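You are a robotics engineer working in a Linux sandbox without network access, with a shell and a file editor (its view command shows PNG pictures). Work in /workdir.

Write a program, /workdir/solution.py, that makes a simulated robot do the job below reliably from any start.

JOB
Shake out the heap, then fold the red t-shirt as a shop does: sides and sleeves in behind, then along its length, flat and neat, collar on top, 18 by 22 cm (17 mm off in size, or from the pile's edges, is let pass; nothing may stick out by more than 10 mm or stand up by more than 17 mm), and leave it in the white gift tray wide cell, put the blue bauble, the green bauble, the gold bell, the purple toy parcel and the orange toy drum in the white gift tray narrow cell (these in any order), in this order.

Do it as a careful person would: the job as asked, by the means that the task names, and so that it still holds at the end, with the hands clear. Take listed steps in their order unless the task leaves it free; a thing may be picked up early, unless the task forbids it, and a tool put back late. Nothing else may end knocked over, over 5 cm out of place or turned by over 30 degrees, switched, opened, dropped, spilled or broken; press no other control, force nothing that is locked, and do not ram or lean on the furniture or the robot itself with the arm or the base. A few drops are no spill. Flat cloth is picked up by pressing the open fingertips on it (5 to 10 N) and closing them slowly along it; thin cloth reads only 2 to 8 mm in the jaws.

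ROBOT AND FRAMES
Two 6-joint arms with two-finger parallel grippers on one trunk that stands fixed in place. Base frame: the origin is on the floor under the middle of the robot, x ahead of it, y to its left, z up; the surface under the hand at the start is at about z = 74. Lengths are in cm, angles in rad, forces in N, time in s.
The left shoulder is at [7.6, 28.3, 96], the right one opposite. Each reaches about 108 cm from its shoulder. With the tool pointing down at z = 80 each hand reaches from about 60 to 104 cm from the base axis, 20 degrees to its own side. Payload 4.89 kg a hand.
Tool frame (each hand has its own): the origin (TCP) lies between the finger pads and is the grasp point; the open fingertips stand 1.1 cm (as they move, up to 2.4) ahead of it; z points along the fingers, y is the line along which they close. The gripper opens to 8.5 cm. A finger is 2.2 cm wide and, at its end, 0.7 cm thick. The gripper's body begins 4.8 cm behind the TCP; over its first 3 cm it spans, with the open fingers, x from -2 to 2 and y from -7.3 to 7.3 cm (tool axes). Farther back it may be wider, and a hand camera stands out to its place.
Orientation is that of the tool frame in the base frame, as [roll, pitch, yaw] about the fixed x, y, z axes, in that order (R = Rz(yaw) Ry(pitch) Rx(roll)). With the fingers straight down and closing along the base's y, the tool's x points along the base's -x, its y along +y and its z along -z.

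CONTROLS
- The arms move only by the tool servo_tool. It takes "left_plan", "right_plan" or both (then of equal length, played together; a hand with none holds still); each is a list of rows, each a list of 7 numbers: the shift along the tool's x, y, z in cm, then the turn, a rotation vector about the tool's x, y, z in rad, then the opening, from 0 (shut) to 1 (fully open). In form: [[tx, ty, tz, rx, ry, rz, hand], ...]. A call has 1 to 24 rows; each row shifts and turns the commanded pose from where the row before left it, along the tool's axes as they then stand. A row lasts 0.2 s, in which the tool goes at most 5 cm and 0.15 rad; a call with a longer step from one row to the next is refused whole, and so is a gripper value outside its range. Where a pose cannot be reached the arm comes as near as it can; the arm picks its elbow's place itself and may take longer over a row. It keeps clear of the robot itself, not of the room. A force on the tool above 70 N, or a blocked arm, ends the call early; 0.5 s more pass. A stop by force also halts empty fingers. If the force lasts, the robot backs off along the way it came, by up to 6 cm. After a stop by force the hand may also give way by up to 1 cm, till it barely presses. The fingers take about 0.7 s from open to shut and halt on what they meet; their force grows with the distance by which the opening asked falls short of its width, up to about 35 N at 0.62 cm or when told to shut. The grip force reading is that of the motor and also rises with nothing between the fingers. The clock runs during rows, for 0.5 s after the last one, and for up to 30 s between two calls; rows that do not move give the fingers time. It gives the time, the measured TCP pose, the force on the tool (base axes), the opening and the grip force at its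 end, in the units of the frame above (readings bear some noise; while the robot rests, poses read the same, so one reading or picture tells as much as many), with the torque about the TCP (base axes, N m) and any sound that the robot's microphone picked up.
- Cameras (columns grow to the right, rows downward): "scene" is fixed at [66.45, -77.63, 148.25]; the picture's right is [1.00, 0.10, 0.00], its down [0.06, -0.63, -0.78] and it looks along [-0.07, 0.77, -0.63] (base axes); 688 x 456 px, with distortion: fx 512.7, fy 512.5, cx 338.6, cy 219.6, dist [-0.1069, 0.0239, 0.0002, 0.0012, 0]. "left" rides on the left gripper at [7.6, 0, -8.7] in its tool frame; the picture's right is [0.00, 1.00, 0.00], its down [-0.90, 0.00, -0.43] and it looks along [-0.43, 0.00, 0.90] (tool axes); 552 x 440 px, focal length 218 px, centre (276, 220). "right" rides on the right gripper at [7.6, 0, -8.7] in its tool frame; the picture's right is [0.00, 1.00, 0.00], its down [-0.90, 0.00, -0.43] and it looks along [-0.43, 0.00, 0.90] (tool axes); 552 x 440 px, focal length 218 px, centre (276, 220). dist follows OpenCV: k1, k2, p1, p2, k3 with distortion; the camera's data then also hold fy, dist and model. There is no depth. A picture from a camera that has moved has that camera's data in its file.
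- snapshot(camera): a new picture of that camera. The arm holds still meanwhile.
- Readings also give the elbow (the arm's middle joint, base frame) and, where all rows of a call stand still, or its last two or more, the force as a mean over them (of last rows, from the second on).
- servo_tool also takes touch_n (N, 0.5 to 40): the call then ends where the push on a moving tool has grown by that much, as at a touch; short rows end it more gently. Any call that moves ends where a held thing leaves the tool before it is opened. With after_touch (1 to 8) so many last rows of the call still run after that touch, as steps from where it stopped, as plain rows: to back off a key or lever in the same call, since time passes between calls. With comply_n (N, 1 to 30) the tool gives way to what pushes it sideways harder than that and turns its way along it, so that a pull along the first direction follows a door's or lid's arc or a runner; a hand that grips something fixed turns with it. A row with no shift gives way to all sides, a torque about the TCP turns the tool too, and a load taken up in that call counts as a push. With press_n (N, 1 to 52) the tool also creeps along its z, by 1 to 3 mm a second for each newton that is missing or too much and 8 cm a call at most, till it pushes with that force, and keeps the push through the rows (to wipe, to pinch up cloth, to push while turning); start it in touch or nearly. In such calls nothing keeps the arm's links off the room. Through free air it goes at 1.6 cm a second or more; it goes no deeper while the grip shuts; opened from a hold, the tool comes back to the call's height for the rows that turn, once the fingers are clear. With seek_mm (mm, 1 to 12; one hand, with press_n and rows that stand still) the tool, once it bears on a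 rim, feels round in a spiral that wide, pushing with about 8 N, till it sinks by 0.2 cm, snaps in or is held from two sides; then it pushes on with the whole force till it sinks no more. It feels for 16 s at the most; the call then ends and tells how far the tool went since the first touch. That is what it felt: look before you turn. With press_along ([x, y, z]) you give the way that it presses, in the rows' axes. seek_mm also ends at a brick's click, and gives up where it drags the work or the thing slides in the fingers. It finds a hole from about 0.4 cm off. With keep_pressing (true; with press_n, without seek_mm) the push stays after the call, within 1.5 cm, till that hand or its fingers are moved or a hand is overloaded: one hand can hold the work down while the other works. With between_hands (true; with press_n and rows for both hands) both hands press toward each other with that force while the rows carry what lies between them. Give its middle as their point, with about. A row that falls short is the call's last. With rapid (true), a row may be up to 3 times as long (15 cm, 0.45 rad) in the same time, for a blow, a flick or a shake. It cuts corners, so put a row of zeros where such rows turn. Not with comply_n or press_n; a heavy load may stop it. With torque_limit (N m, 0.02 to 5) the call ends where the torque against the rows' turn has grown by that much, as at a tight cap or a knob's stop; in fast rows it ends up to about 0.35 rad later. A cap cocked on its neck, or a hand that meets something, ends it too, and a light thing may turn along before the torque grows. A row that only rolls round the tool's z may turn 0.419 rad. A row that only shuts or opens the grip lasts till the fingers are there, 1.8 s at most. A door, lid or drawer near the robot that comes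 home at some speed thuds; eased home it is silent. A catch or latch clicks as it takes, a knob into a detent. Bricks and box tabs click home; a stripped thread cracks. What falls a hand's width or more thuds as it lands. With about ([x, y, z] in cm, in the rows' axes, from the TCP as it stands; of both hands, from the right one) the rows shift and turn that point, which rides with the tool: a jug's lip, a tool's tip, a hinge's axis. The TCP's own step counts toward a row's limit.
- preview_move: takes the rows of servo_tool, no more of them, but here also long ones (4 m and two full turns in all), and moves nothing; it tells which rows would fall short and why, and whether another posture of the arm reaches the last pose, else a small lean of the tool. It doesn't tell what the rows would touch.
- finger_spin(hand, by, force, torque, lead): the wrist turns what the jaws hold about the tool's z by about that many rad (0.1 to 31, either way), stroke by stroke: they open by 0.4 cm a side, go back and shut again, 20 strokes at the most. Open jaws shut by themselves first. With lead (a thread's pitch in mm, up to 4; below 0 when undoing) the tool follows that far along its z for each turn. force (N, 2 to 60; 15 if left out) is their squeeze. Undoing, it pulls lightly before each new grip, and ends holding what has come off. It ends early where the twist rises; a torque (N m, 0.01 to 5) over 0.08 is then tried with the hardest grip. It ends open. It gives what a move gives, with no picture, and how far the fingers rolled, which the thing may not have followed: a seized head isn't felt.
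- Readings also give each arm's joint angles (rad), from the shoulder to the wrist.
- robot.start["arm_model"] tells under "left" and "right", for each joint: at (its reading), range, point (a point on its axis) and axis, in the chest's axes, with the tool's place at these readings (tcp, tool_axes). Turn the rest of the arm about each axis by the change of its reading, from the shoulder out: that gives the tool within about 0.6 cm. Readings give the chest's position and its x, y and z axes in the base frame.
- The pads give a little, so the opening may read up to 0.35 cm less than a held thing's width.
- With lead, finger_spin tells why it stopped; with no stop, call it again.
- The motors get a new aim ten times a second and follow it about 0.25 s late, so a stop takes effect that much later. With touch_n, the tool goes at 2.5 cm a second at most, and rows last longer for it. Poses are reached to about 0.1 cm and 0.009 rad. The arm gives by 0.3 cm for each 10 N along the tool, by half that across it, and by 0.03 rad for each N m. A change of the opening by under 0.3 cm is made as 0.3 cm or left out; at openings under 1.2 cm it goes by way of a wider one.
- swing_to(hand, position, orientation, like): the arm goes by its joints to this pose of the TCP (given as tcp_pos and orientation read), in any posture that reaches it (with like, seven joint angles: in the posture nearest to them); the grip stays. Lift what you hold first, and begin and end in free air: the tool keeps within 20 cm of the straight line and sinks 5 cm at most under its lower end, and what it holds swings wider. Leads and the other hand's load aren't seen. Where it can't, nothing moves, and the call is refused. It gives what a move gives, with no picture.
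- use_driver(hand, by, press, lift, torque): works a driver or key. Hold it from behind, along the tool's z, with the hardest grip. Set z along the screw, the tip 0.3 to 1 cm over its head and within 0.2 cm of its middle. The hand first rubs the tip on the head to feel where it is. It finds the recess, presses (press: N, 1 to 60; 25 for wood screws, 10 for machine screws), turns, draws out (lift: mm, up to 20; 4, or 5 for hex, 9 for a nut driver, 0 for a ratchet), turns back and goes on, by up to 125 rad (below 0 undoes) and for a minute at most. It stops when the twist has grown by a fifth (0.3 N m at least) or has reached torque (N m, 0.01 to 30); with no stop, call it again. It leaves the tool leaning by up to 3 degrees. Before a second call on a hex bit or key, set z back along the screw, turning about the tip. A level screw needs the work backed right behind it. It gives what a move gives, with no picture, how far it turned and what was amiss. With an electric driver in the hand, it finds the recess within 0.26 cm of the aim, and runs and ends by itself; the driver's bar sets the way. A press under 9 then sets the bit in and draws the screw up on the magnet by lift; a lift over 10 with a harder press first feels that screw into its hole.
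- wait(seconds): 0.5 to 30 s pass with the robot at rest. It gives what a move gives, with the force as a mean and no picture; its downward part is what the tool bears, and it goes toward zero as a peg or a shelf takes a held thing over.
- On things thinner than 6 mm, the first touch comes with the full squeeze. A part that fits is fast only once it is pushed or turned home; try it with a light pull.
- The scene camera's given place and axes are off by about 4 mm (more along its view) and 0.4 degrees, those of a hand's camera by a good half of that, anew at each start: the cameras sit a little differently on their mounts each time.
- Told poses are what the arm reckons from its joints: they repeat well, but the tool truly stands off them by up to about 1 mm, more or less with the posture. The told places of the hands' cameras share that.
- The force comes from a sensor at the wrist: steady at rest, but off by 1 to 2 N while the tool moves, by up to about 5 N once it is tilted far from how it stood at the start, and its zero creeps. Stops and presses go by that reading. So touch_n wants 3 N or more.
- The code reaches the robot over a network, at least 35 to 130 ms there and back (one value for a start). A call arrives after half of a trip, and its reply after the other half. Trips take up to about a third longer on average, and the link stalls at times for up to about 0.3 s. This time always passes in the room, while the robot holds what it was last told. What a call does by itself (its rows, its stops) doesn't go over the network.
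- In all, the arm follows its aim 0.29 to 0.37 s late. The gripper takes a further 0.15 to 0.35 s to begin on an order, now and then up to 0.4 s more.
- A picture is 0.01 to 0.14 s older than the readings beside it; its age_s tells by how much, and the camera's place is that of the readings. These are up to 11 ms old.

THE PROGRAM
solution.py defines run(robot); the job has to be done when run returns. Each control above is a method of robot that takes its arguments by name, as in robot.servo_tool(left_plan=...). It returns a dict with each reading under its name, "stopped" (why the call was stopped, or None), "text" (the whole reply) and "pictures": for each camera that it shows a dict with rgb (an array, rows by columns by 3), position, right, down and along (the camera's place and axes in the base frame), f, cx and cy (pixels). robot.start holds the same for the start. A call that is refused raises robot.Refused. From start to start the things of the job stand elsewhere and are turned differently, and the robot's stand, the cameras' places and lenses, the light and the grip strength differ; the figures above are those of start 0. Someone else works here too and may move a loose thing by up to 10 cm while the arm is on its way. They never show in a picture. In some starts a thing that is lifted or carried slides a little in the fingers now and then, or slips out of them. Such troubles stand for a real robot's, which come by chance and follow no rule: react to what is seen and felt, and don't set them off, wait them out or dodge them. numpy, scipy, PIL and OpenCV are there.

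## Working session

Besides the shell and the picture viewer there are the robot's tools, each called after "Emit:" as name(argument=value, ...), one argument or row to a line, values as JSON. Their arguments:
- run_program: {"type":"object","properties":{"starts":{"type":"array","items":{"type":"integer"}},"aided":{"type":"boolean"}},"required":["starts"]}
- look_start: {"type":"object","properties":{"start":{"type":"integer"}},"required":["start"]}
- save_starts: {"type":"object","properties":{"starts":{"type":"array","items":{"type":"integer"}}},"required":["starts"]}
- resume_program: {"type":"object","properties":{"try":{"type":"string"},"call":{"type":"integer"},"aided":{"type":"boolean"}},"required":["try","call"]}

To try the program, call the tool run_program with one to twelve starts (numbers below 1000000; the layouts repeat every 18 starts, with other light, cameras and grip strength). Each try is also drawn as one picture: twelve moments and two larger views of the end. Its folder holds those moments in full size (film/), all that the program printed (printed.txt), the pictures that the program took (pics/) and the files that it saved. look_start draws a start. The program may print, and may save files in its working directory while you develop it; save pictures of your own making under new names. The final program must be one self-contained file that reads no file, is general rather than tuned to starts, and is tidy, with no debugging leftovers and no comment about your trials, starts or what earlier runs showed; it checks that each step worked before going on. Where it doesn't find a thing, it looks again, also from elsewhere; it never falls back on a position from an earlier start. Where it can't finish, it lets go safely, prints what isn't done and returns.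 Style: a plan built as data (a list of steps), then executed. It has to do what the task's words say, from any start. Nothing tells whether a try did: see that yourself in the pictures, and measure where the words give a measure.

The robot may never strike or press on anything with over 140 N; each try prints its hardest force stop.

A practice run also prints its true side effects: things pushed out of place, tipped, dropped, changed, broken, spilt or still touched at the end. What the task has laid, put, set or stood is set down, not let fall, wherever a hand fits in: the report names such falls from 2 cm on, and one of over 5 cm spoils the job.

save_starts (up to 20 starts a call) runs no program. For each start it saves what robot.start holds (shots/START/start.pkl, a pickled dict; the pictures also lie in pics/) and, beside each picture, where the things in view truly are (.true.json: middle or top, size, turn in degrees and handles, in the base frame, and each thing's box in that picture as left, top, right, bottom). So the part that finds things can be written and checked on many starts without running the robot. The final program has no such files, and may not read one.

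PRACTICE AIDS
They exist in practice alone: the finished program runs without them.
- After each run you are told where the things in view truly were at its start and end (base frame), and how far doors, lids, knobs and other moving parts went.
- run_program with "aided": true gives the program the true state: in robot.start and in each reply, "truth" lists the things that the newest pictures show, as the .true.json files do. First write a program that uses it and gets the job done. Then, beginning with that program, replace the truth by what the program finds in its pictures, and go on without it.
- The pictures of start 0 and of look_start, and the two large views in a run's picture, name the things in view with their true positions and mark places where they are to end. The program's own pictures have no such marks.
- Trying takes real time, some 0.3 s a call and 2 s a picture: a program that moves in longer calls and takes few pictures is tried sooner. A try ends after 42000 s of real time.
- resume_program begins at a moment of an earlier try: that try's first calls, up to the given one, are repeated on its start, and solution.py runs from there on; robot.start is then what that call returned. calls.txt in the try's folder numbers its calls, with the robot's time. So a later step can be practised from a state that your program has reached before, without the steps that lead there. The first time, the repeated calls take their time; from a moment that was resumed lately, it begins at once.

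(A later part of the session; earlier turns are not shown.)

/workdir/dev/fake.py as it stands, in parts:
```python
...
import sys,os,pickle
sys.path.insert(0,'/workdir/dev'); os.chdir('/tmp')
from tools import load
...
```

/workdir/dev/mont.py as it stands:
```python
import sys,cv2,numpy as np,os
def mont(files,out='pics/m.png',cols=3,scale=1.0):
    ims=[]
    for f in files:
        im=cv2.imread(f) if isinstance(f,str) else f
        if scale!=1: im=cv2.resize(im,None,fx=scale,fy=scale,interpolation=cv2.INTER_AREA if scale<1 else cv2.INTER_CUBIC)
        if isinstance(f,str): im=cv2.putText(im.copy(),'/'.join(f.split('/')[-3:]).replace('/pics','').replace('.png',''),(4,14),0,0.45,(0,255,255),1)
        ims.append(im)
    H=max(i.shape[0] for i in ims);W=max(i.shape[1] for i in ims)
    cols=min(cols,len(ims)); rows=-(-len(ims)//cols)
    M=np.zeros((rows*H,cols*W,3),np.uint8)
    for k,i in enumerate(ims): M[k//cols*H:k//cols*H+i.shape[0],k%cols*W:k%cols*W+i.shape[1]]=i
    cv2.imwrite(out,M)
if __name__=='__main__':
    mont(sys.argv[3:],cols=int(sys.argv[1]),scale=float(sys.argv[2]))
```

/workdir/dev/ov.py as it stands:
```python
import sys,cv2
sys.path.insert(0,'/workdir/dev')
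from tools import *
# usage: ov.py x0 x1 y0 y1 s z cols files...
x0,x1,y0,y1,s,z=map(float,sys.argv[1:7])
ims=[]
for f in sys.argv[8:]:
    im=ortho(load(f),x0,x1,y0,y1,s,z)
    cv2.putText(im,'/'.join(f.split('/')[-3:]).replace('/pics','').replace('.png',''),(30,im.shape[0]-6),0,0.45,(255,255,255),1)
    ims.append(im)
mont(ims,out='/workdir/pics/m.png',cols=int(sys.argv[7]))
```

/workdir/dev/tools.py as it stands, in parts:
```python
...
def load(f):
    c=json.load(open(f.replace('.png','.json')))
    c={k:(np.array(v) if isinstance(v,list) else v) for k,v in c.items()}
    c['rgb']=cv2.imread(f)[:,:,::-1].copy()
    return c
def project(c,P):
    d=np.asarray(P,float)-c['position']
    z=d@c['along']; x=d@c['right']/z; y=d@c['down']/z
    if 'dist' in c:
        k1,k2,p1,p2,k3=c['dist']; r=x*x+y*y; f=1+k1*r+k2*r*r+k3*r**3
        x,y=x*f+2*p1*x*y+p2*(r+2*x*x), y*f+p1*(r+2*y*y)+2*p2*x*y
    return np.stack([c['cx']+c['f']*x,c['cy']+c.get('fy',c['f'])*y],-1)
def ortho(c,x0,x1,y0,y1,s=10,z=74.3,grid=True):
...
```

View /workdir/start0/pics/000_scene.png

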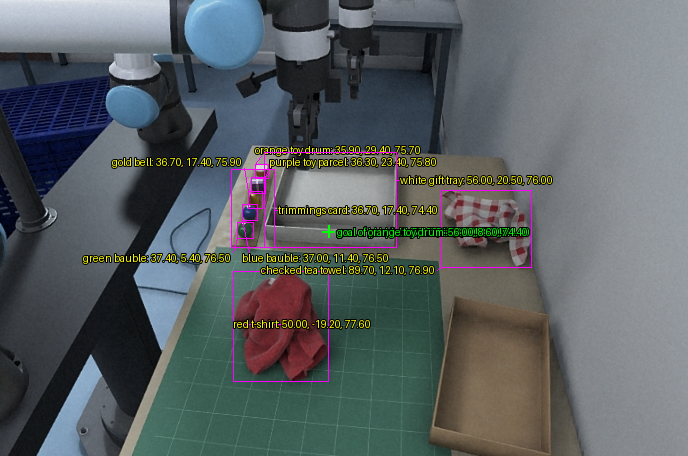

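```bash
cd /workdir; for s in 0 1 3 12 13 14; do ls runs/018_start$s/pics/*left.png | tail -1; done > /tmp/f.txt; cat /tmp/f.txt; python3 dev/mont.py 3 1 $(cat /tmp/f.txt); for s in 0 1 3 12 13 14; do tail -4 runs/018_start$s/log.txt | cut -c1-250; done
```

```text
runs/018_start0/pics/121_left.png
runs/018_start1/pics/157_left.png
runs/018_start3/pics/128_left.png
runs/018_start12/pics/113_left.png
runs/018_start13/pics/086_left.png
runs/018_start14/pics/118_left.png
   pinch t=212/2960 l[55.2, -16.0, 76.8] F[0, 1, 10] o=0.40 g=10 r[55.1, -28.4, 76.8] F[1, 0, 8] o=0.45 g=11
     TRUE [[63.8, 32.5, 80.0], [63.1, 18.6, 81.7], [65.7, 22.4, 87.7], [63.8, 27.3, 87.7]] neck [67.9, 22.9, 83.3] top 103.4 open 0.13
   laid t=222/3203 l[44.8, 29.8, 78.4] F[1, -1, 0] o=0.35 g=10 r[44.8, 17.0, 78.4] F[1, 0, 0] o=0.40 g=10
     TRUE [[63.6, 31.9, 75.6], [63.1, 17.2, 75.5], [58.5, 22.4, 76.8], [57.8, 27.3, 75.5]] neck [63.2, 23.4, 76.3] top 78.6 open 0.28
   pinch t=294/3970 l[55.3, -16.6, 76.8] F[1, -1, 8] o=0.43 g=20 r[56.4, -29.0, 76.8] F[0, 0, 8] o=0.53 g=21
     TRUE [[62.1, 26.3, 80.7], [63.8, 14.0, 80.3], [63.5, 17.4, 86.6], [63.0, 21.9, 89.4]] neck [68.2, 17.9, 83.3] top 103.5 open 0.13
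   laid t=302/4112 l[44.7, 24.4, 78.5] F[0, -1, 1] o=0.40 g=20 r[44.8, 11.9, 78.4] F[1, 1, 0] o=0.49 g=21
     TRUE [[63.0, 27.0, 74.6], [64.2, 13.7, 76.2], [58.9, 18.0, 75.0], [55.0, 21.8, 75.7]] neck [62.8, 18.6, 75.4] top 78.6 open 0.28
   pinch t=219/3275 l[63.5, -16.0, 76.8] F[0, -1, 8] o=0.71 g=17 r[63.4, -28.9, 76.8] F[2, 0, 8] o=0.32 g=14
     TRUE [[73.6, 26.4, 79.8], [71.6, 14.9, 80.0], [75.5, 20.2, 85.8], [73.6, 22.3, 89.1]] neck [76.3, 25.2, 83.6] top 103.3 open 0.1
   laid t=228/3437 l[54.6, 29.1, 78.4] F[0, 0, 1] o=0.69 g=16 r[54.7, 16.1, 78.4] F[1, 0, 0] o=0.32 g=13
     TRUE [[74.5, 27.0, 75.0], [72.6, 15.4, 74.7], [70.4, 19.3, 76.2], [66.6, 22.6, 74.9]] neck [72.6, 25.0, 76.0] top 79.3 open 0.28
   pinch t=195/2807 l[65.1, -14.6, 76.8] F[1, 0, 8] o=0.65 g=10 r[64.3, -27.1, 76.8] F[0, -1, 8] o=0.67 g=24
     TRUE [[73.8, 30.1, 79.2], [74.8, 18.5, 81.0], [73.2, 21.7, 86.2], [72.2, 23.7, 88.9]] neck [76.8, 25.0, 83.3] top 103.3 open 0.11
   laid t=204/2961 l[54.6, 29.5, 78.4] F[0, 1, 1] o=0.65 g=10 r[54.7, 16.7, 78.5] F[0, 0, 2] o=0.65 g=22
     TRUE [[74.3, 31.1, 74.8], [73.4, 16.5, 76.1], [69.0, 20.8, 75.6], [66.6, 23.8, 74.9]] neck [72.6, 24.5, 75.2] top 78.2 open 0.28
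   pinch t=133/1904 l[62.9, -21.2, 76.7] F[0, -2, 8] o=0.36 g=22 r[62.3, -32.3, 77.0] F[0, 1, 7] o=0.79 g=10
     TRUE [[72.6, 11.7, 81.5], [73.3, 3.0, 81.4], [73.9, 6.3, 87.9], [73.3, 7.0, 86.0]] neck [77.6, 5.7, 83.0] top 103.4 open 0.1
   laid t=142/2148 l[54.1, 13.5, 78.5] F[0, 0, 0] o=0.36 g=22 r[54.1, 2.4, 78.5] F[1, 0, 2] o=0.76 g=9
     TRUE [[71.0, 12.7, 74.9], [71.9, 1.7, 75.2], [66.6, 6.8, 75.5], [68.4, 7.8, 75.4]] neck [71.6, 5.9, 74.6] top 78.7 open 0.26
   pinch t=191/3115 l[58.0, -18.6, 76.9] F[-3, 0, 8] o=0.59 g=17 r[57.6, -30.9, 76.9] F[0, 2, 8] o=0.73 g=15
     TRUE [[68.3, 20.4, 79.9], [69.5, 14.0, 80.8], [70.2, 17.3, 88.4], [67.5, 15.9, 87.5]] neck [71.6, 19.1, 83.3] top 103.4 open 0.1
   laid t=202/3309 l[49.6, 24.1, 78.4] F[0, 0, 1] o=0.59 g=16 r[49.4, 11.6, 78.4] F[0, 0, 1] o=0.66 g=12
     TRUE [[68.9, 19.9, 75.5], [66.9, 12.4, 76.0], [62.1, 16.8, 76.1], [62.0, 15.4, 75.1]] neck [67.3, 18.4, 76.1] top 78.0 open 0.26
```

View /workdir/pics/m.png

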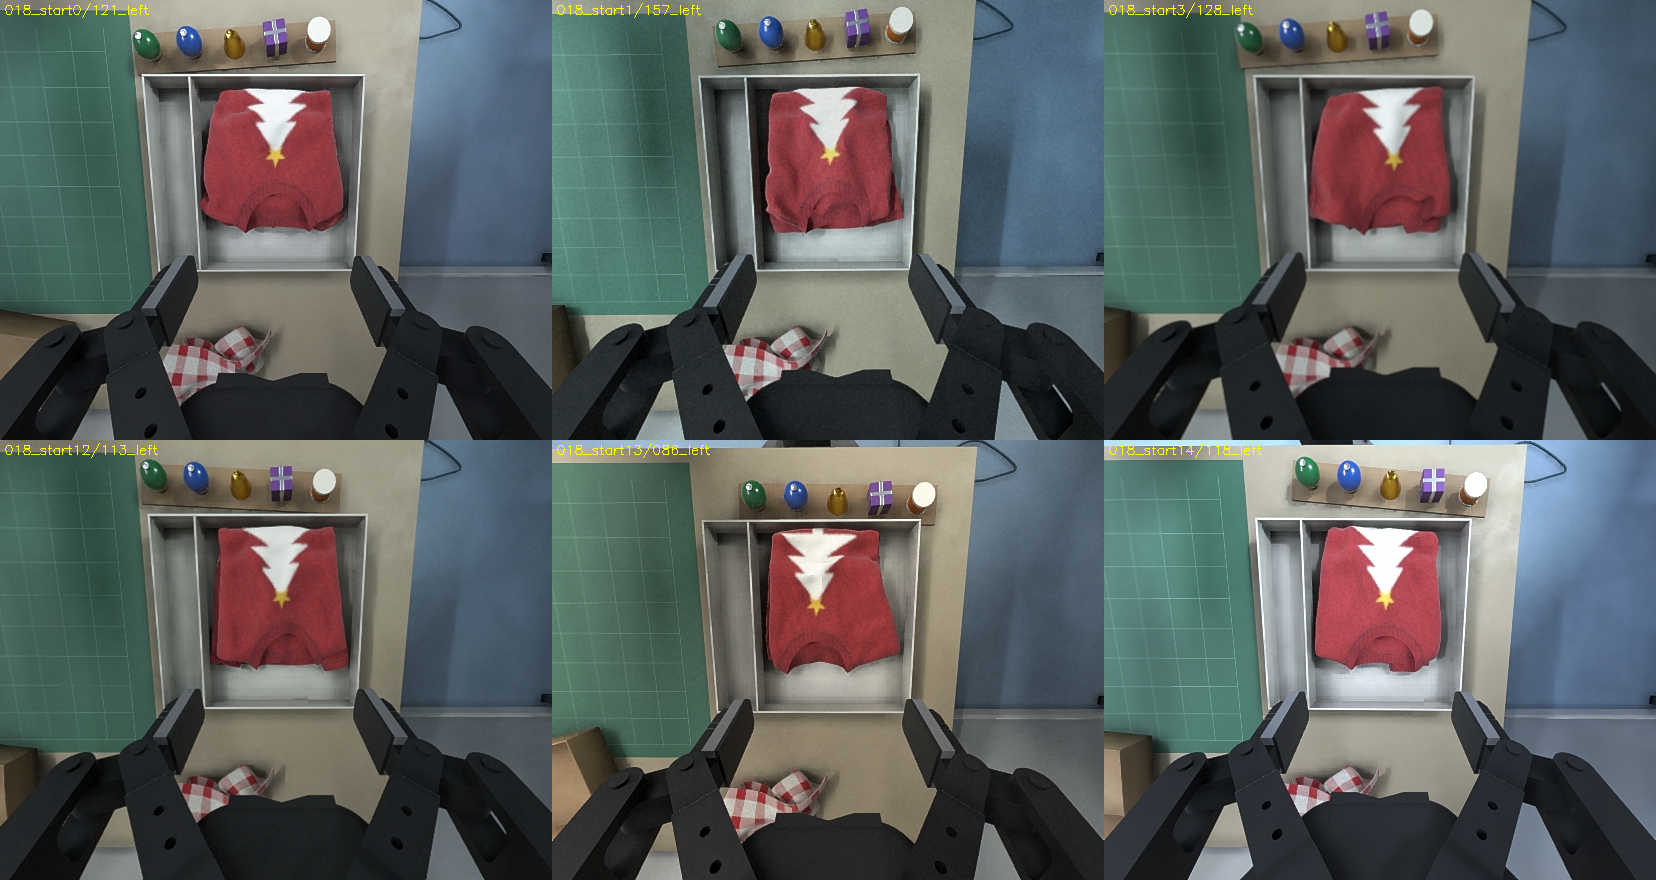

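```bash
cd /workdir; cat > dev/pile.py <<'E'
import sys; sys.path.insert(0,'/workdir/dev')
from tools import *
from scipy import ndimage
ims=[]
for f in sys.argv[1:]:
    c=load(f); p=c['position']
    # find pile centre
    im=ortho(c,p[0]-22,p[0]+18,p[1]-20,p[1]+20,10,75.6,False).astype(np.float32)
    b,g,r=np.moveaxis(im/(im.sum(-1,keepdims=True)+12),-1,0)
    red=(r-g>0.11)&(g-b<0.05)
    red=cv2.morphologyEx(red.astype(np.uint8),cv2.MORPH_OPEN,np.ones((5,5)))
    lab,n=ndimage.label(cv2.morphologyEx(red,cv2.MORPH_CLOSE,np.ones((15,15)))); m=lab==1+np.argmax(np.bincount(lab.ravel())[1:])
    pts=np.argwhere(m&(red>0)); rect=cv2.minAreaRect(pts[:,::-1].astype(np.float32))
    xs=pts[:,0]; x0,x1=xs.min(),xs.max()
    ws=[np.ptp(pts[abs(xs-(x0+(x1-x0)*s))<3,1])/10 for s in (0.1,0.3,0.5,0.7,0.8,0.87)]
    print(f[5:],'rect',np.round(np.array(rect[1])/10,1),'len',(x1-x0)/10,'widths',ws)
    im=im.astype(np.uint8); cv2.polylines(im,[cv2.boxPoints(rect).astype(np.int32)],True,(0,255,255))
    cx,cy=map(int,rect[0]); im=np.pad(im,((100,100),(100,100),(0,0)))[cy+100-155:cy+100+175,cx+100-150:cx+100+150]
    im=cv2.resize(im,None,fx=1.4,fy=1.4); cv2.putText(im,f.split('/')[1],(5,15),0,0.5,(0,255,255))
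    ims.append(im)
mont(ims,out='/workdir/pics/m.png',cols=min(4,len(ims)) if len(ims)!=6 else 3)
E
python3 dev/pile.py $(cat /tmp/f.txt); cat shots/0/pics/000_right.true.json | head -c 2500
```

```text
018_start0/pics/121_left.png rect [21.5 23.1] len 21.5 widths [np.float64(17.5), np.float64(19.6), np.float64(21.3), np.float64(22.3), np.float64(23.0), np.float64(22.5)]
018_start1/pics/157_left.png rect [21.6 22.9] len 22.0 widths [np.float64(17.5), np.float64(18.8), np.float64(19.3), np.float64(21.3), np.float64(21.7), np.float64(22.0)]
018_start3/pics/128_left.png rect [22.1 22.7] len 22.3 widths [np.float64(17.4), np.float64(19.5), np.float64(21.3), np.float64(22.4), np.float64(22.6), np.float64(22.3)]
018_start12/pics/113_left.png rect [21.8 22.4] len 21.8 widths [np.float64(17.7), np.float64(18.7), np.float64(19.9), np.float64(21.1), np.float64(21.8), np.float64(22.3)]
018_start13/pics/086_left.png rect [22.  21.5] len 22.1 widths [np.float64(16.3), np.float64(17.4), np.float64(19.1), np.float64(21.0), np.float64(21.5), np.float64(20.9)]
018_start14/pics/118_left.png rect [20.2 21.5] len 21.9 widths [np.float64(17.2), np.float64(18.0), np.float64(19.3), np.float64(20.2), np.float64(20.2), np.float64(19.8)]
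{"time_s": 0.0, "things": [{"name": "white gift tray wide cell", "top": [56.0, 23.6, 74.4], "size": [23.5, 27.5], "yaw": -90.0}, {"name": "red t-shirt", "centre": [50.0, -19.2, 77.6], "corners": [[47.4, -29.7, 74.8], [59.2, -24.9, 77.1], [52.9, -10.1, 74.2], [41.7, -13.5, 75.1]], "top_z": 86.2, "own_corners": [[43.8, -19.6, 74.1], [49.0, -19.1, 74.1], [53.7, -28.8, 74.1], [45.5, -12.3, 74.1]], "lies_open": 0.18, "neck": [56.6, -20.7, 75.0], "box": [168, 74, 283, 187]}, {"name": "blue bauble", "centre": [37.0, 11.4, 76.5], "size": [3.5, 3.5, 4.0], "yaw": -86.0, "tilt": 0, "foot_top_z": [74.5, 78.5], "box": [413, 22, 442, 53]}, {"name": "white gift tray narrow cell", "top": [56.0, 8.6, 74.4], "size": [6.0, 27.5], "yaw": -90.0}, {"name": "green bauble", "centre": [37.4, 5.4, 76.5], "size": [3.5, 3.5, 4.0], "yaw": -86.0, "tilt": 0, "foot_top_z": [74.5, 78.5], "box": [373, 26, 399, 56]}, {"name": "gold bell", "centre": [36.7, 17.4, 75.9], "size": [3.2, 3.2, 3.0], "yaw": -86.0, "tilt": 0, "foot_top_z": [74.4, 77.4], "box": [448, 25, 481, 52]}, {"name": "purple toy parcel", "centre": [36.3, 23.4, 75.8], "size": [3.0, 3.0, 2.8], "yaw": -80.0, "tilt": 0, "foot_top_z": [74.4, 77.2], "box": [487, 14, 531, 49]}, {"name": "orange toy drum", "centre": [35.9, 29.4, 75.7], "size": [3.0, 3.0, 2.6], "yaw": -86.0, "tilt": 0, "foot_top_z": [74.4, 77.0], "box": [528, 17, 552, 45]}, {"name": "white gift tray", "centre": [56.0, 20.5, 76.0], "size": [30.4, 28.1, 4.0], "yaw": -90.0, "tilt": 0, "foot_top_z": [74.0, 78.0], "box": [349, 76, 552, 238]}, {"name": "trimmings card", "centre": [36.7, 17.4, 74.4], "size": [30.0, 5.5, 0.8], "yaw": -86.0, "tilt": 0, "foot_top_z": [74.0, 74.8], "box": [359, 9, 552, 68]}, {"name": "checked tea towel", "centre": [89.7, 12.1, 76.9], "corners": [[84.2, 5.4, 75.9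], [97.2, 2.0, 74.6], [88.7, 21.5, 74.1], [81.0, 22.6, 76.1]], "top_z": 83.4, "own_corners": [[81.0, 22.6, 76.1], [88.7, 21.5, 74.1], [95.7, 1.6, 74.2], [83.9, 17.1, 80.3]], "lies_open": 0.16, "box": [322, 272, 419, 345]}]}
```

View /workdir/pics/m.png

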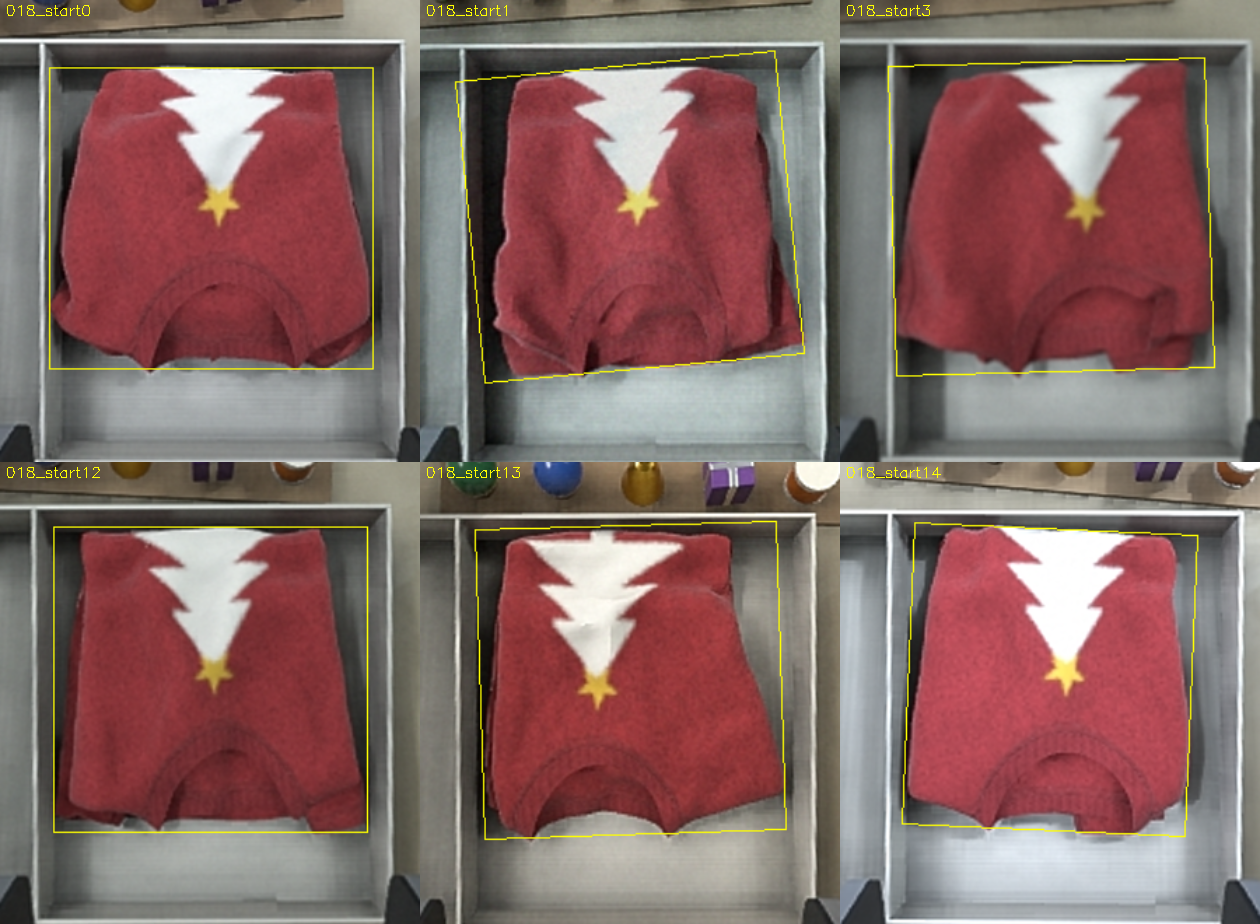

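```bash
cd /workdir; grep -E "TRUE|fold|lay len" runs/018_start12/log.txt | tail -12 | cut -c1-220; ls -d runs/*; for r in runs/0{05,06,09,10,11,12,13,14,15,16,17}*; do echo $r $(wc -l < $r/calls.txt); done | head -40; ls dev
```

```text
     TRUE [[63.8, -13.0, 74.3], [54.5, -28.8, 74.6], [56.9, -50.7, 80.2], [58.9, -19.9, 74.1]] neck [64.6, -29.8, 77.3] top 83.7 open 0.3
     TRUE [[74.3, -1.2, 74.9], [63.1, -24.5, 75.6], [73.4, -54.8, 74.6], [47.4, -16.8, 74.1]] neck [53.1, -41.5, 74.2] top 76.2 open 0.71
     TRUE [[73.6, -10.9, 74.6], [74.4, -43.1, 74.7], [43.4, -54.4, 74.2], [42.5, -7.5, 75.0]] neck [49.4, -30.3, 74.2] top 76.5 open 0.75
     TRUE [[43.9, -9.8, 74.2], [46.2, -41.2, 74.2], [76.0, -50.2, 75.3], [74.7, -1.2, 75.0]] neck [67.8, -25.9, 74.6] top 76.3 open 0.74
     TRUE [[43.1, -6.5, 74.3], [42.1, -37.1, 74.2], [72.9, -48.3, 74.5], [73.6, -10.2, 74.7]] neck [84.0, -25.3, 74.2] top 76.7 open 0.92
lay len 43.4 collar err 0.33 widths 31.7 31.3 down [-1.0, 0.07] neck off -0.05
     TRUE [[41.5, -18.0, 74.2], [42.6, -34.1, 74.2], [74.3, -45.6, 74.6], [74.0, -19.8, 74.6]] neck [84.3, -21.9, 74.3] top 76.3 open 0.72
fold left edge range 0.6 widths 27.3 30.85 24.0 24.2 23.8 neck to edge 8.4 len 43.38 0.37
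     TRUE [[41.5, -18.0, 74.2], [43.3, -22.1, 75.0], [77.7, -24.8, 74.2], [73.8, -20.1, 74.6]] neck [84.2, -22.3, 74.5] top 77.0 open 0.48
fold right edge range 0.6 widths 16.6 16.5 16.4 16.8 16.8 neck to edge 8.3 len 43.87 0.3
     TRUE [[73.8, 30.1, 79.2], [74.8, 18.5, 81.0], [73.2, 21.7, 86.2], [72.2, 23.7, 88.9]] neck [76.8, 25.0, 83.3] top 103.3 open 0.11
     TRUE [[74.3, 31.1, 74.8], [73.4, 16.5, 76.1], [69.0, 20.8, 75.6], [66.6, 23.8, 74.9]] neck [72.6, 24.5, 75.2] top 78.2 open 0.28
runs/002_start0
runs/003_start0
runs/003_start1
runs/003_start3
runs/003_start4
runs/004_start0
runs/004_start1
runs/004_start4
runs/005_start0
runs/006_start0
runs/007_start0
runs/008_start0
runs/008_start10
runs/008_start2
runs/008_start4
runs/008_start5
runs/008_start7
runs/008_start8
runs/008_start9
runs/009_start0
runs/010_start0
runs/011_start0
runs/012_start0
runs/013_start0
runs/014_start0
runs/015_start0
runs/016_start0
runs/017_start0
runs/018_start0
runs/018_start1
runs/018_start10
runs/018_start11
runs/018_start12
runs/018_start13
runs/018_start14
runs/018_start15
runs/018_start17
runs/018_start3
runs/018_start5
runs/018_start8
runs/005_start0 20
runs/006_start0 32
runs/009_start0 36
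runs/010_start0 43
runs/011_start0 46
runs/012_start0 44
runs/013_start0 31
runs/014_start0 32
runs/015_start0 37
runs/016_start0 54
runs/017_start0 70
base.py
build.sh
common.py
e1.py
e10.py
e11.py
e12.py
e13.py
e14.py
e2.py
e3.py
e4.py
e5.py
e6.py
e7.py
e8.py
e9.py
fake.py
lg.sh
mont.py
ov.py
pile.py
see5.py
tools.py
which.py
```

```bash
cd /workdir; ls runs/018_start12/film runs/018_start12/pics | grep -v json | tr '\n' ' '; tail -22 runs/018_start12/calls.txt | cut -c1-160
```

```text
runs/018_start12/film: 00_0s.png 01_21s.png 02_38s.png 03_57s.png 04_69s.png 05_88s.png 06_108s.png 07_126s.png 08_143s.png 09_163s.png 10_195s.png 11_210s.png  runs/018_start12/pics: 000_left.png 000_right.png 000_scene.png 002_left.png 003_right.png 005_left.png 006_right.png 008_right.png 009_scene.png 017_scene.png 021_left.png 022_scene.png 036_right.png 037_scene.png 052_right.png 053_scene.png 067_right.png 068_scene.png 081_right.png 082_scene.png 091_right.png 092_scene.png 101_right.png 102_scene.png 108_left.png 109_scene.png 113_left.png 114_scene.png 69 162.9 s servo_tool
70 162.9 s snapshot
71 163.0 s snapshot
72 166.5 s servo_tool
73 167.9 s servo_tool
74 173.6 s servo_tool
75 177.6 s servo_tool
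76 179.1 s servo_tool
77 183.5 s servo_tool
78 183.5 s snapshot
79 183.6 s snapshot
80 188.2 s servo_tool
81 189.6 s servo_tool
82 195.3 s servo_tool
83 200.1 s servo_tool
84 200.2 s snapshot
85 200.2 s snapshot
86 204.5 s servo_tool
87 206.0 s servo_tool
88 209.6 s servo_tool
89 209.6 s snapshot
90 209.7 s snapshot
```

```bash
cd /workdir; for f in dev/e{3,4,5,6,7,8,9,10,11,12,13,14}.py; do echo "== $f"; grep -E "#|def " $f | head -8 | cut -c1-170; done; for r in 009 010 011 012 013 014 015 016 017; do echo "-- $r"; head -3 runs/${r}_start0/calls.txt | tr '\n' ' '; echo; done
```

```text
== dev/e3.py
def thing(g, n):
def pinch(g, h, xy, yaw, width=4.0):
def run(robot):
== dev/e4.py
def run(robot):
== dev/e5.py
def run(robot):
== dev/e6.py
def side(g, spots, line, ends):
def run(robot):
== dev/e7.py
def pinch(g, spots, mode, width=3.5, above=8):
def shake(g, axis, amp=5, n=2):
def lay(g, x0, x1, depth, step=4, rapid=False, t0=0, t1=0):
def run(robot):
== dev/e8.py
def run(robot):
== dev/e9.py
def run(robot):
== dev/e10.py
def run(robot):
== dev/e11.py
def run(robot):
== dev/e12.py
def run(robot):
== dev/e13.py
def ridge(g, spots, out, lifts, extra=0.0, width=3.0):
def run(robot):
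== dev/e14.py
def run(robot):
    def both(way, step=4):
-- 009
1 3.1 s servo_tool 2 4.5 s servo_tool 3 7.8 s servo_tool 
-- 010
1 3.1 s servo_tool 2 4.5 s servo_tool 3 7.8 s servo_tool 
-- 011
1 3.1 s servo_tool 2 4.5 s servo_tool 3 7.8 s servo_tool 
-- 012
1 3.1 s servo_tool 2 4.5 s servo_tool 3 7.8 s servo_tool 
-- 013
1 3.1 s servo_tool 2 4.5 s servo_tool 3 7.8 s servo_tool 
-- 014
1 3.1 s servo_tool 2 4.5 s servo_tool 3 7.8 s servo_tool 
-- 015
1 3.1 s servo_tool 2 4.5 s servo_tool 3 7.8 s servo_tool 
-- 016
1 3.1 s servo_tool 2 4.5 s servo_tool 3 7.8 s servo_tool 
-- 017
1 3.1 s servo_tool 2 4.5 s servo_tool 3 7.8 s servo_tool 
```

```bash
cd /workdir; python3 - <<'E'
import sys; sys.path.insert(0,'dev')
from tools import *
import glob
ims=[]
for r in ['009','010','011','012','013','014','015','016','017']:
    fs=sorted(glob.glob(f'runs/{r}_start0/film/*.png'))
    im=cv2.imread(fs[-1]); print(r,fs[-1],im.shape)
    im=cv2.resize(im,(440,292)); cv2.putText(im,r,(5,20),0,0.7,(0,255,255),2); ims.append(im)
mont(ims,out='pics/m.png',cols=3)
E
```

```text
009 runs/009_start0/film/11_67s.png (400, 640, 3)
010 runs/010_start0/film/11_76s.png (400, 640, 3)
011 runs/011_start0/film/11_78s.png (400, 640, 3)
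012 runs/012_start0/film/11_85s.png (400, 640, 3)
013 runs/013_start0/film/11_55s.png (400, 640, 3)
014 runs/014_start0/film/11_54s.png (400, 640, 3)
015 runs/015_start0/film/11_56s.png (400, 640, 3)
016 runs/016_start0/film/11_107s.png (400, 640, 3)
017 runs/017_start0/film/11_136s.png (400, 640, 3)
```

View /workdir/pics/m.png

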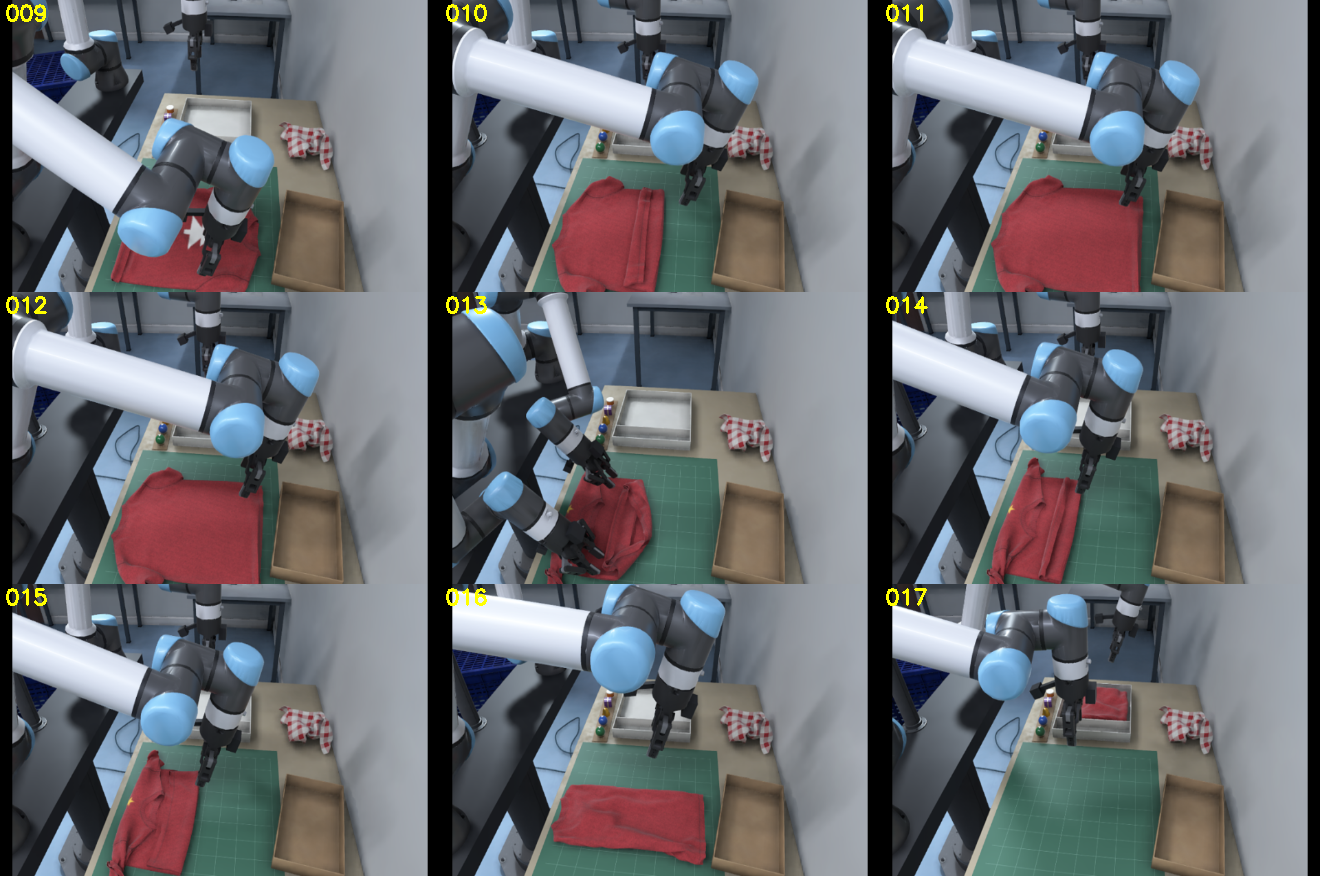

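```bash
cd /workdir; for f in dev/e{6,11,12}.py; do echo "== $f"; cat $f | cut -c1-210; done; for r in 006 013 014 015; do echo "-- $r"; diff <(cat dev/common.py) runs/${r}_start0/solution.py | grep -c .; grep -v "^stopped" runs/${r}_start0/log.txt | cut -c1-200 | tail -5; done
```

```text
== dev/e6.py
def side(g, spots, line, ends):
    pinch2(g, spots)
    ways = {}
    for h, (p, R) in spots.items():
        r = p[1] - line
        ways[h] = [(tcp_for((p[0], line + r * np.cos(a)), R, 0.8 * abs(r) * np.sin(a) + 0.8 * a / np.pi), R) for a in np.linspace(0, np.pi, 9)[1:]]
    g.move(step=3, **ways)
    g.snap("scene")
    g.say("over")
    g.fingers(left=0.3, right=0.3)

def run(robot):
    g = Rig(robot)
    m = np.array([53, -27])
    g.move(left=((38, -15, 90), tool(-1.3, 0.4)), right=((72, -41, 90), tool(np.pi / 2)))
    side(g, {"left": ((42, -44.5), tool(-1.3, 0.4)), "right": ((70.8, -41.5), tool(np.pi / 2))}, -35.7, None)
    look(g, m)
    g.move(left=((41, -5, 90), tool(0)), right=((72, -13, 90), tool(0)))
    side(g, {"left": ((42, -8.5), tool(0)), "right": ((72.5, -12.5), tool(0))}, -18.3, None)
    look(g, m)
== dev/e11.py
def run(robot):
    g = Rig(robot)
    spots = {"left": ((63.3, -13.3), tool(-np.pi / 2)), "right": ((62.3, -41.3), tool(np.pi / 2))}
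    g.move(left=((62, -13, 85), spots["left"][1]), right=((62, -39, 85), spots["right"][1]))
    grab(g, spots, width=2.2)
    g.snap("left"); g.snap("right")
    flip(g, spots, {h: np.array(p) - (13.5, 0) for h, (p, R) in spots.items()}, dict(left=6, right=6), drop=2.5)
    g.snap("left"); g.snap("right")
    g.fingers(left=0.7, right=0.7)
    closeup(g, 52, -27, 95)
== dev/e12.py
def run(robot):
    g = Rig(robot)
    g.grip = dict(left=0, right=0)
    g.fingers(left=0.35, right=0.35)
    g.snap("left"); g.snap("right")
    g.move(step=1.5, **{h: [((g.pos(h)[0], g.pos(h)[1], 77.3),), ((g.pos(h)[0] - 6, g.pos(h)[1], 77.3),)] for h in HANDS})
    g.say("over")
    g.snap("left"); g.snap("right")
    closeup(g, 52, -27, 95)
-- 006
217
    truth {'top_z': 120.7, 'own_corners': [[47.0, -13.9, 119.0], [45.9, -42.9, 118.5], [45.4, -46.8, 88.6], [43.4, -10.6, 87.7]], 'lies_open': 0.15, 'neck': [43.4, -27.0, 81.3]}
down t=56.9 real=240 l p=[72.19, -13.92, 77.52] F=[0.8, -1.1, -0.2] o=0.40 g=7.9 | r p=[71.84, -41.25, 77.29] F=[-0.5, 0.6, 0.6] o=0.40 g=12.6 |
    truth {'top_z': 78.0, 'own_corners': [[74.3, -13.6, 74.8], [72.8, -42.6, 74.1], [46.2, -45.6, 74.8], [44.1, -11.3, 74.1]], 'lies_open': 0.87, 'neck': [33.1, -27.6, 74.3]}
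flat t=62.3 real=250 l p=[55.46, 19.04, 110.02] F=[0.5, -0.8, -0.6] o=8.51 g=0.0 | r p=[65.48, -26.0, 107.93] F=[0.1, 0.2, -0.8] o=8.51 g=0.1 |
    truth {'top_z': 78.0, 'own_corners': [[74.2, -11.5, 74.3], [73.1, -42.3, 74.2], [46.2, -45.6, 74.8], [44.1, -11.3, 74.1]], 'lies_open': 0.88, 'neck': [33.1, -27.6, 74.3]}
-- 013
137
right hand out of reach, approached as far as the arm can: row 1 (row 1: the arm would meet the robot's body; short by 2.5 cm and 0.0 rad)
left joints allow a turn about the tool's z of: [3.84, -2.094]
right joints allow a turn about the tool's z of: [3.316, -2.618]
chest position: [-0.01, -0.0, 96.02]
chest axes: [[1.0, 0.0, 0.0002], [0.0, 1.0, 0.0], [-0.0002, 0.0, 1.0]]
-- 014
135
    truth {'top_z': 77.5, 'own_corners': [[63.4, -11.4, 74.1], [62.4, -42.9, 74.1], [39.9, -47.8, 75.2], [38.7, -3.8, 74.7]], 'lies_open': 0.68, 'neck': [43.9, -26.0, 74.6]}
over t=48.5 real=117 l p=[49.89, -13.25, 78.62] F=[0.6, -1.0, -0.3] o=0.24 g=34.7 | r p=[48.76, -41.28, 78.71] F=[0.5, -0.2, 0.0] o=0.24 g=34.9 |
    truth {'top_z': 77.5, 'own_corners': [[50.0, -11.3, 76.0], [48.8, -42.9, 76.1], [39.9, -47.8, 75.3], [38.7, -3.8, 74.8]], 'lies_open': 0.49, 'neck': [43.9, -26.0, 74.6]}
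look t=53.8 real=141 l p=[55.0, 11.97, 100.11] F=[-0.4, 0.3, -0.9] o=5.95 g=0.1 | r p=[58.04, -27.01, 95.05] F=[0.2, -1.1, -0.6] o=8.32 g=0.0 |
    truth {'top_z': 77.5, 'own_corners': [[50.9, -11.2, 76.3], [49.9, -42.8, 76.1], [39.9, -47.8, 75.3], [38.7, -3.8, 74.8]], 'lies_open': 0.49, 'neck': [43.9, -26.0, 74.6]}
-- 015
134
over t=52.0 real=94 l p=[43.88, -13.23, 77.28] F=[0.5, -0.2, 0.0] o=3.04 g=0.3 | r p=[42.81, -41.23, 77.33] F=[0.7, 0.0, 0.1] o=2.96 g=0.2 |
    truth {'top_z': 77.5, 'own_corners': [[44.3, -12.3, 75.4], [44.8, -42.5, 74.8], [39.9, -47.8, 75.3], [38.7, -4.0, 74.8]], 'lies_open': 0.47, 'neck': [43.8, -26.0, 74.6]}
look t=55.6 real=104 l p=[55.12, 11.92, 100.04] F=[0.0, -0.8, -0.5] o=3.04 g=0.0 | r p=[58.07, -27.09, 95.01] F=[0.4, -0.5, -0.8] o=8.51 g=0.0 |
    truth {'top_z': 77.5, 'own_corners': [[44.5, -11.8, 75.6], [45.1, -42.1, 75.9], [39.9, -47.8, 75.3], [38.7, -4.0, 74.8]], 'lies_open': 0.48, 'neck': [43.8, -26.0, 74.6]}
```

```bash
cd /workdir; for r in 007 013 014 015 016; do ls runs/${r}_start0/pics/*right.png | tail -2; done; tail -22 runs/007_start0/solution.py | head -5; python3 dev/ov.py 28 80 -56 0 8 74.6 4 $(ls runs/007_start0/pics/*right.png | tail -2) $(ls runs/014_start0/pics/*right.png | tail -1) $(ls runs/015_start0/pics/*right.png | tail -1)
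```

```text
runs/007_start0/pics/058_right.png
runs/007_start0/pics/069_right.png
runs/013_start0/pics/037_right.png
runs/013_start0/pics/040_right.png
runs/014_start0/pics/040_right.png
runs/014_start0/pics/044_right.png
runs/015_start0/pics/047_right.png
runs/015_start0/pics/050_right.png
runs/016_start0/pics/070_right.png
runs/016_start0/pics/075_right.png
    g.snap("right")
    g.say("look")
def side(g, spots, line, ends):
    pinch2(g, spots)
    ways = {}
```

View /workdir/pics/m.png

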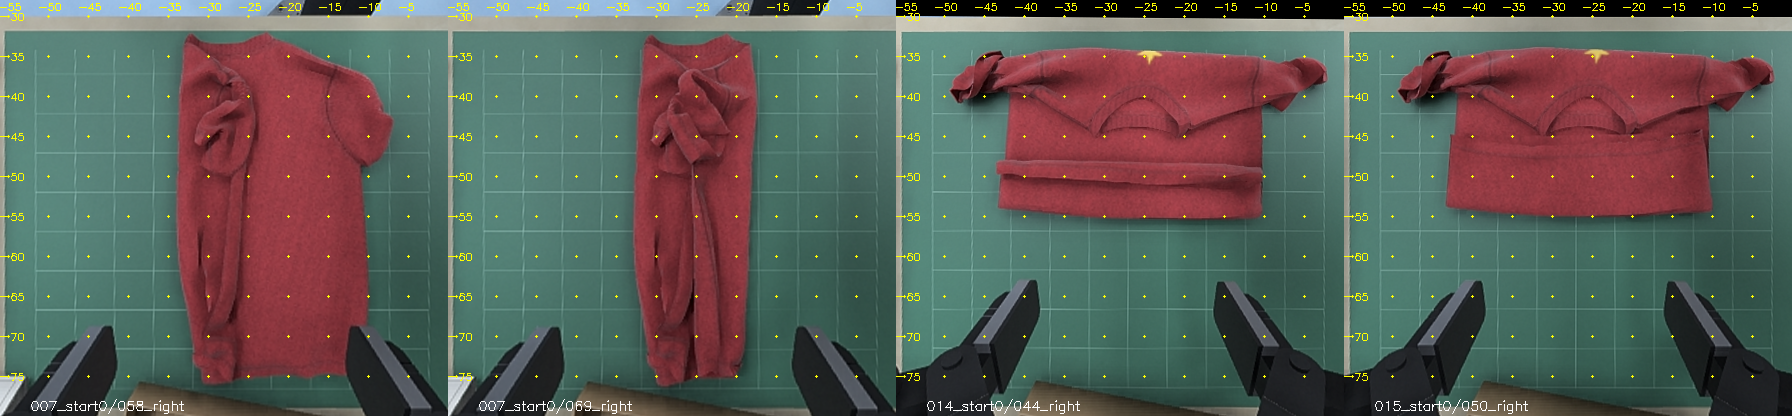

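```bash
cd /workdir; python3 - <<'E'
import sys; sys.path.insert(0,'dev')
from tools import *
a=cv2.imread('runs/018_start12/film.png'); print(a.shape)
h=a.shape[0]
ims=[cv2.imread('runs/018_start12/pics/108_left.png'), cv2.imread('runs/018_start12/film/10_195s.png'), cv2.resize(cv2.imread('runs/018_start12/pics/114_scene.png')[120:270,230:450],None,fx=2.9,fy=2.9,interpolation=cv2.INTER_CUBIC), cv2.resize(cv2.imread('runs/018_start12/pics/109_scene.png')[20:270,200:500],None,fx=1.75,fy=1.75,interpolation=cv2.INTER_CUBIC)]
mont(ims,out='pics/m.png',cols=2)
E
tail -30 runs/017_start0/solution.py | cut -c1-200; head -c 1200 runs/017_start0/log.txt; sed -n 52,57p runs/017_start0/calls.txt
```

```text
(1000, 1280, 3)
        ways[h] = []
        for a in np.linspace(0, np.pi, n + 1)[1:]:
            Ra = R if turn is None else Rot.from_rotvec(np.array(turn) * a / np.pi).as_matrix() @ R
            ways[h].append((tcp_for(p + (e - p) * (1 - np.cos(a)) / 2, Ra, height[h] * np.sin(a) + drop * a / np.pi), Ra))
    g.move(step=3, **ways)
    g.say("over")

def closeup(g, x, y, z=90):
    g.move(left=[(g.pos("left") + (0, 0, 7),), ((55, 12, 100), tool(0))], right=[(g.pos("right") + (0, 0, 7),), ((x + 6, y, z), tool(0, -0.3), 1)])
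    g.snap("right")
    g.say("look")
def run(robot):
    g = Rig(robot)
    Rl, Rr = tool(-np.pi / 2, 0.15), tool(np.pi / 2, 0.15)
    g.move(left=((53, -12, 92), Rl), right=((53, -40, 92), Rr))
    grab(g, {"left": ((53.3, -19.3), Rl), "right": ((53.3, -34.0), Rr)}, width=4, force=8, clear=1.2)
    a, b = g.pos("left"), g.pos("right")
    d = (a[1] - b[1]) / 2
    def both(way, step=4):
        g.move(step=step, left=[((x, y + d, z),) for x, y, z in way], right=[((x, y - d, z),) for x, y, z in way])
    yc = (a[1] + b[1]) / 2
    both([(53.3, yc, 106)])
    g.snap("scene"); g.snap("left"); g.say("hang")
    both([(47, 23.6, 106)])
    g.snap("scene"); g.snap("left"); g.say("there")
    both([(45, 23.6, 98), (48, 23.6, 95.5), (56, 23.6, 89), (63, 23.6, 82.5), (67, 23.6, 78)], 3)
    g.snap("scene"); g.say("down")
    g.fingers(left=0.3, right=0.3)
    g.move(left=[(g.pos("left") + (0, 0, 12),), ((62, 23.6, 98), tool(0, -0.3), 1)], right=[(g.pos("right") + (0, 0, 12),), ((55, -20, 100), tool(0), 1)])
    g.snap("left"); g.snap("scene"); g.say("end")
stopped: stopped in row 4 (right hand): the force on the tool changed by as much as was asked; the 
touch t=112.6 real=265 l p=[53.31, -19.52, 76.84] F=[0.2, -1.1, 2.0] o=4.03 g=0.3 | r p=[53.28, -33.82, 76.79] F=[-0.2, 0.2, 3.2] o=4.00 g=0.4 |
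    truth {'top_z': 77.0, 'own_corners': [[73.9, -22.0, 74.2], [73.6, -36.0, 74.2], [41.8, -31.3, 74.6], [41.0, -27.2, 74.1]], 'lies_open': 0.55, 'neck': [33.1, -27.6, 74.4]}
shut t=118.3 real=338 l p=[53.35, -19.56, 76.99] F=[0.9, -2.1, 7.3] o=0.51 g=34.9 | r p=[53.3, -33.85, 76.89] F=[0.2, 0.8, 8.1] o=0.61 g=14.2 |
    truth {'top_z': 76.8, 'own_corners': [[72.4, -21.6, 74.2], [72.2, -36.1, 74.1], [43.2, -31.5, 74.5], [42.3, -27.4, 74.1]], 'lies_open': 0.52, 'neck': [34.5, -27.9, 74.4]}
hang t=120.6 real=361 l p=[53.39, -19.55, 105.49] F=[0.1, -0.9, -0.7] o=0.51 g=34.7 | r p=[53.43, -33.87, 105.63] F=[0.0, -0.2, -0.7] o=0.48 g=34.6 |
    truth {'top_z': 105.2, 'own_corners': [[54.1, -21.5, 83.5], [55.1, -34.6, 82.5], [52.6, -29.4, 91.5], [53.7, -25.5, 88.3]], 'lies_open': 0.11, 'neck': [49.3, -28.3, 84.3]}
there t=125.1 real=394 l p=[47.04, 30.79, 105.88] F=[0.6, -0.6, -0.2] o=0.51 g=34.5 | r p=[46.87, 16.35, 106.06] F=[0.5, 0.4, 0.1] o=0.52 102.8 s servo_tool
53 106.5 s servo_tool
54 106.5 s snapshot
55 109.7 s servo_tool
56 111.2 s servo_tool
57 112.6 s servo_tool
```

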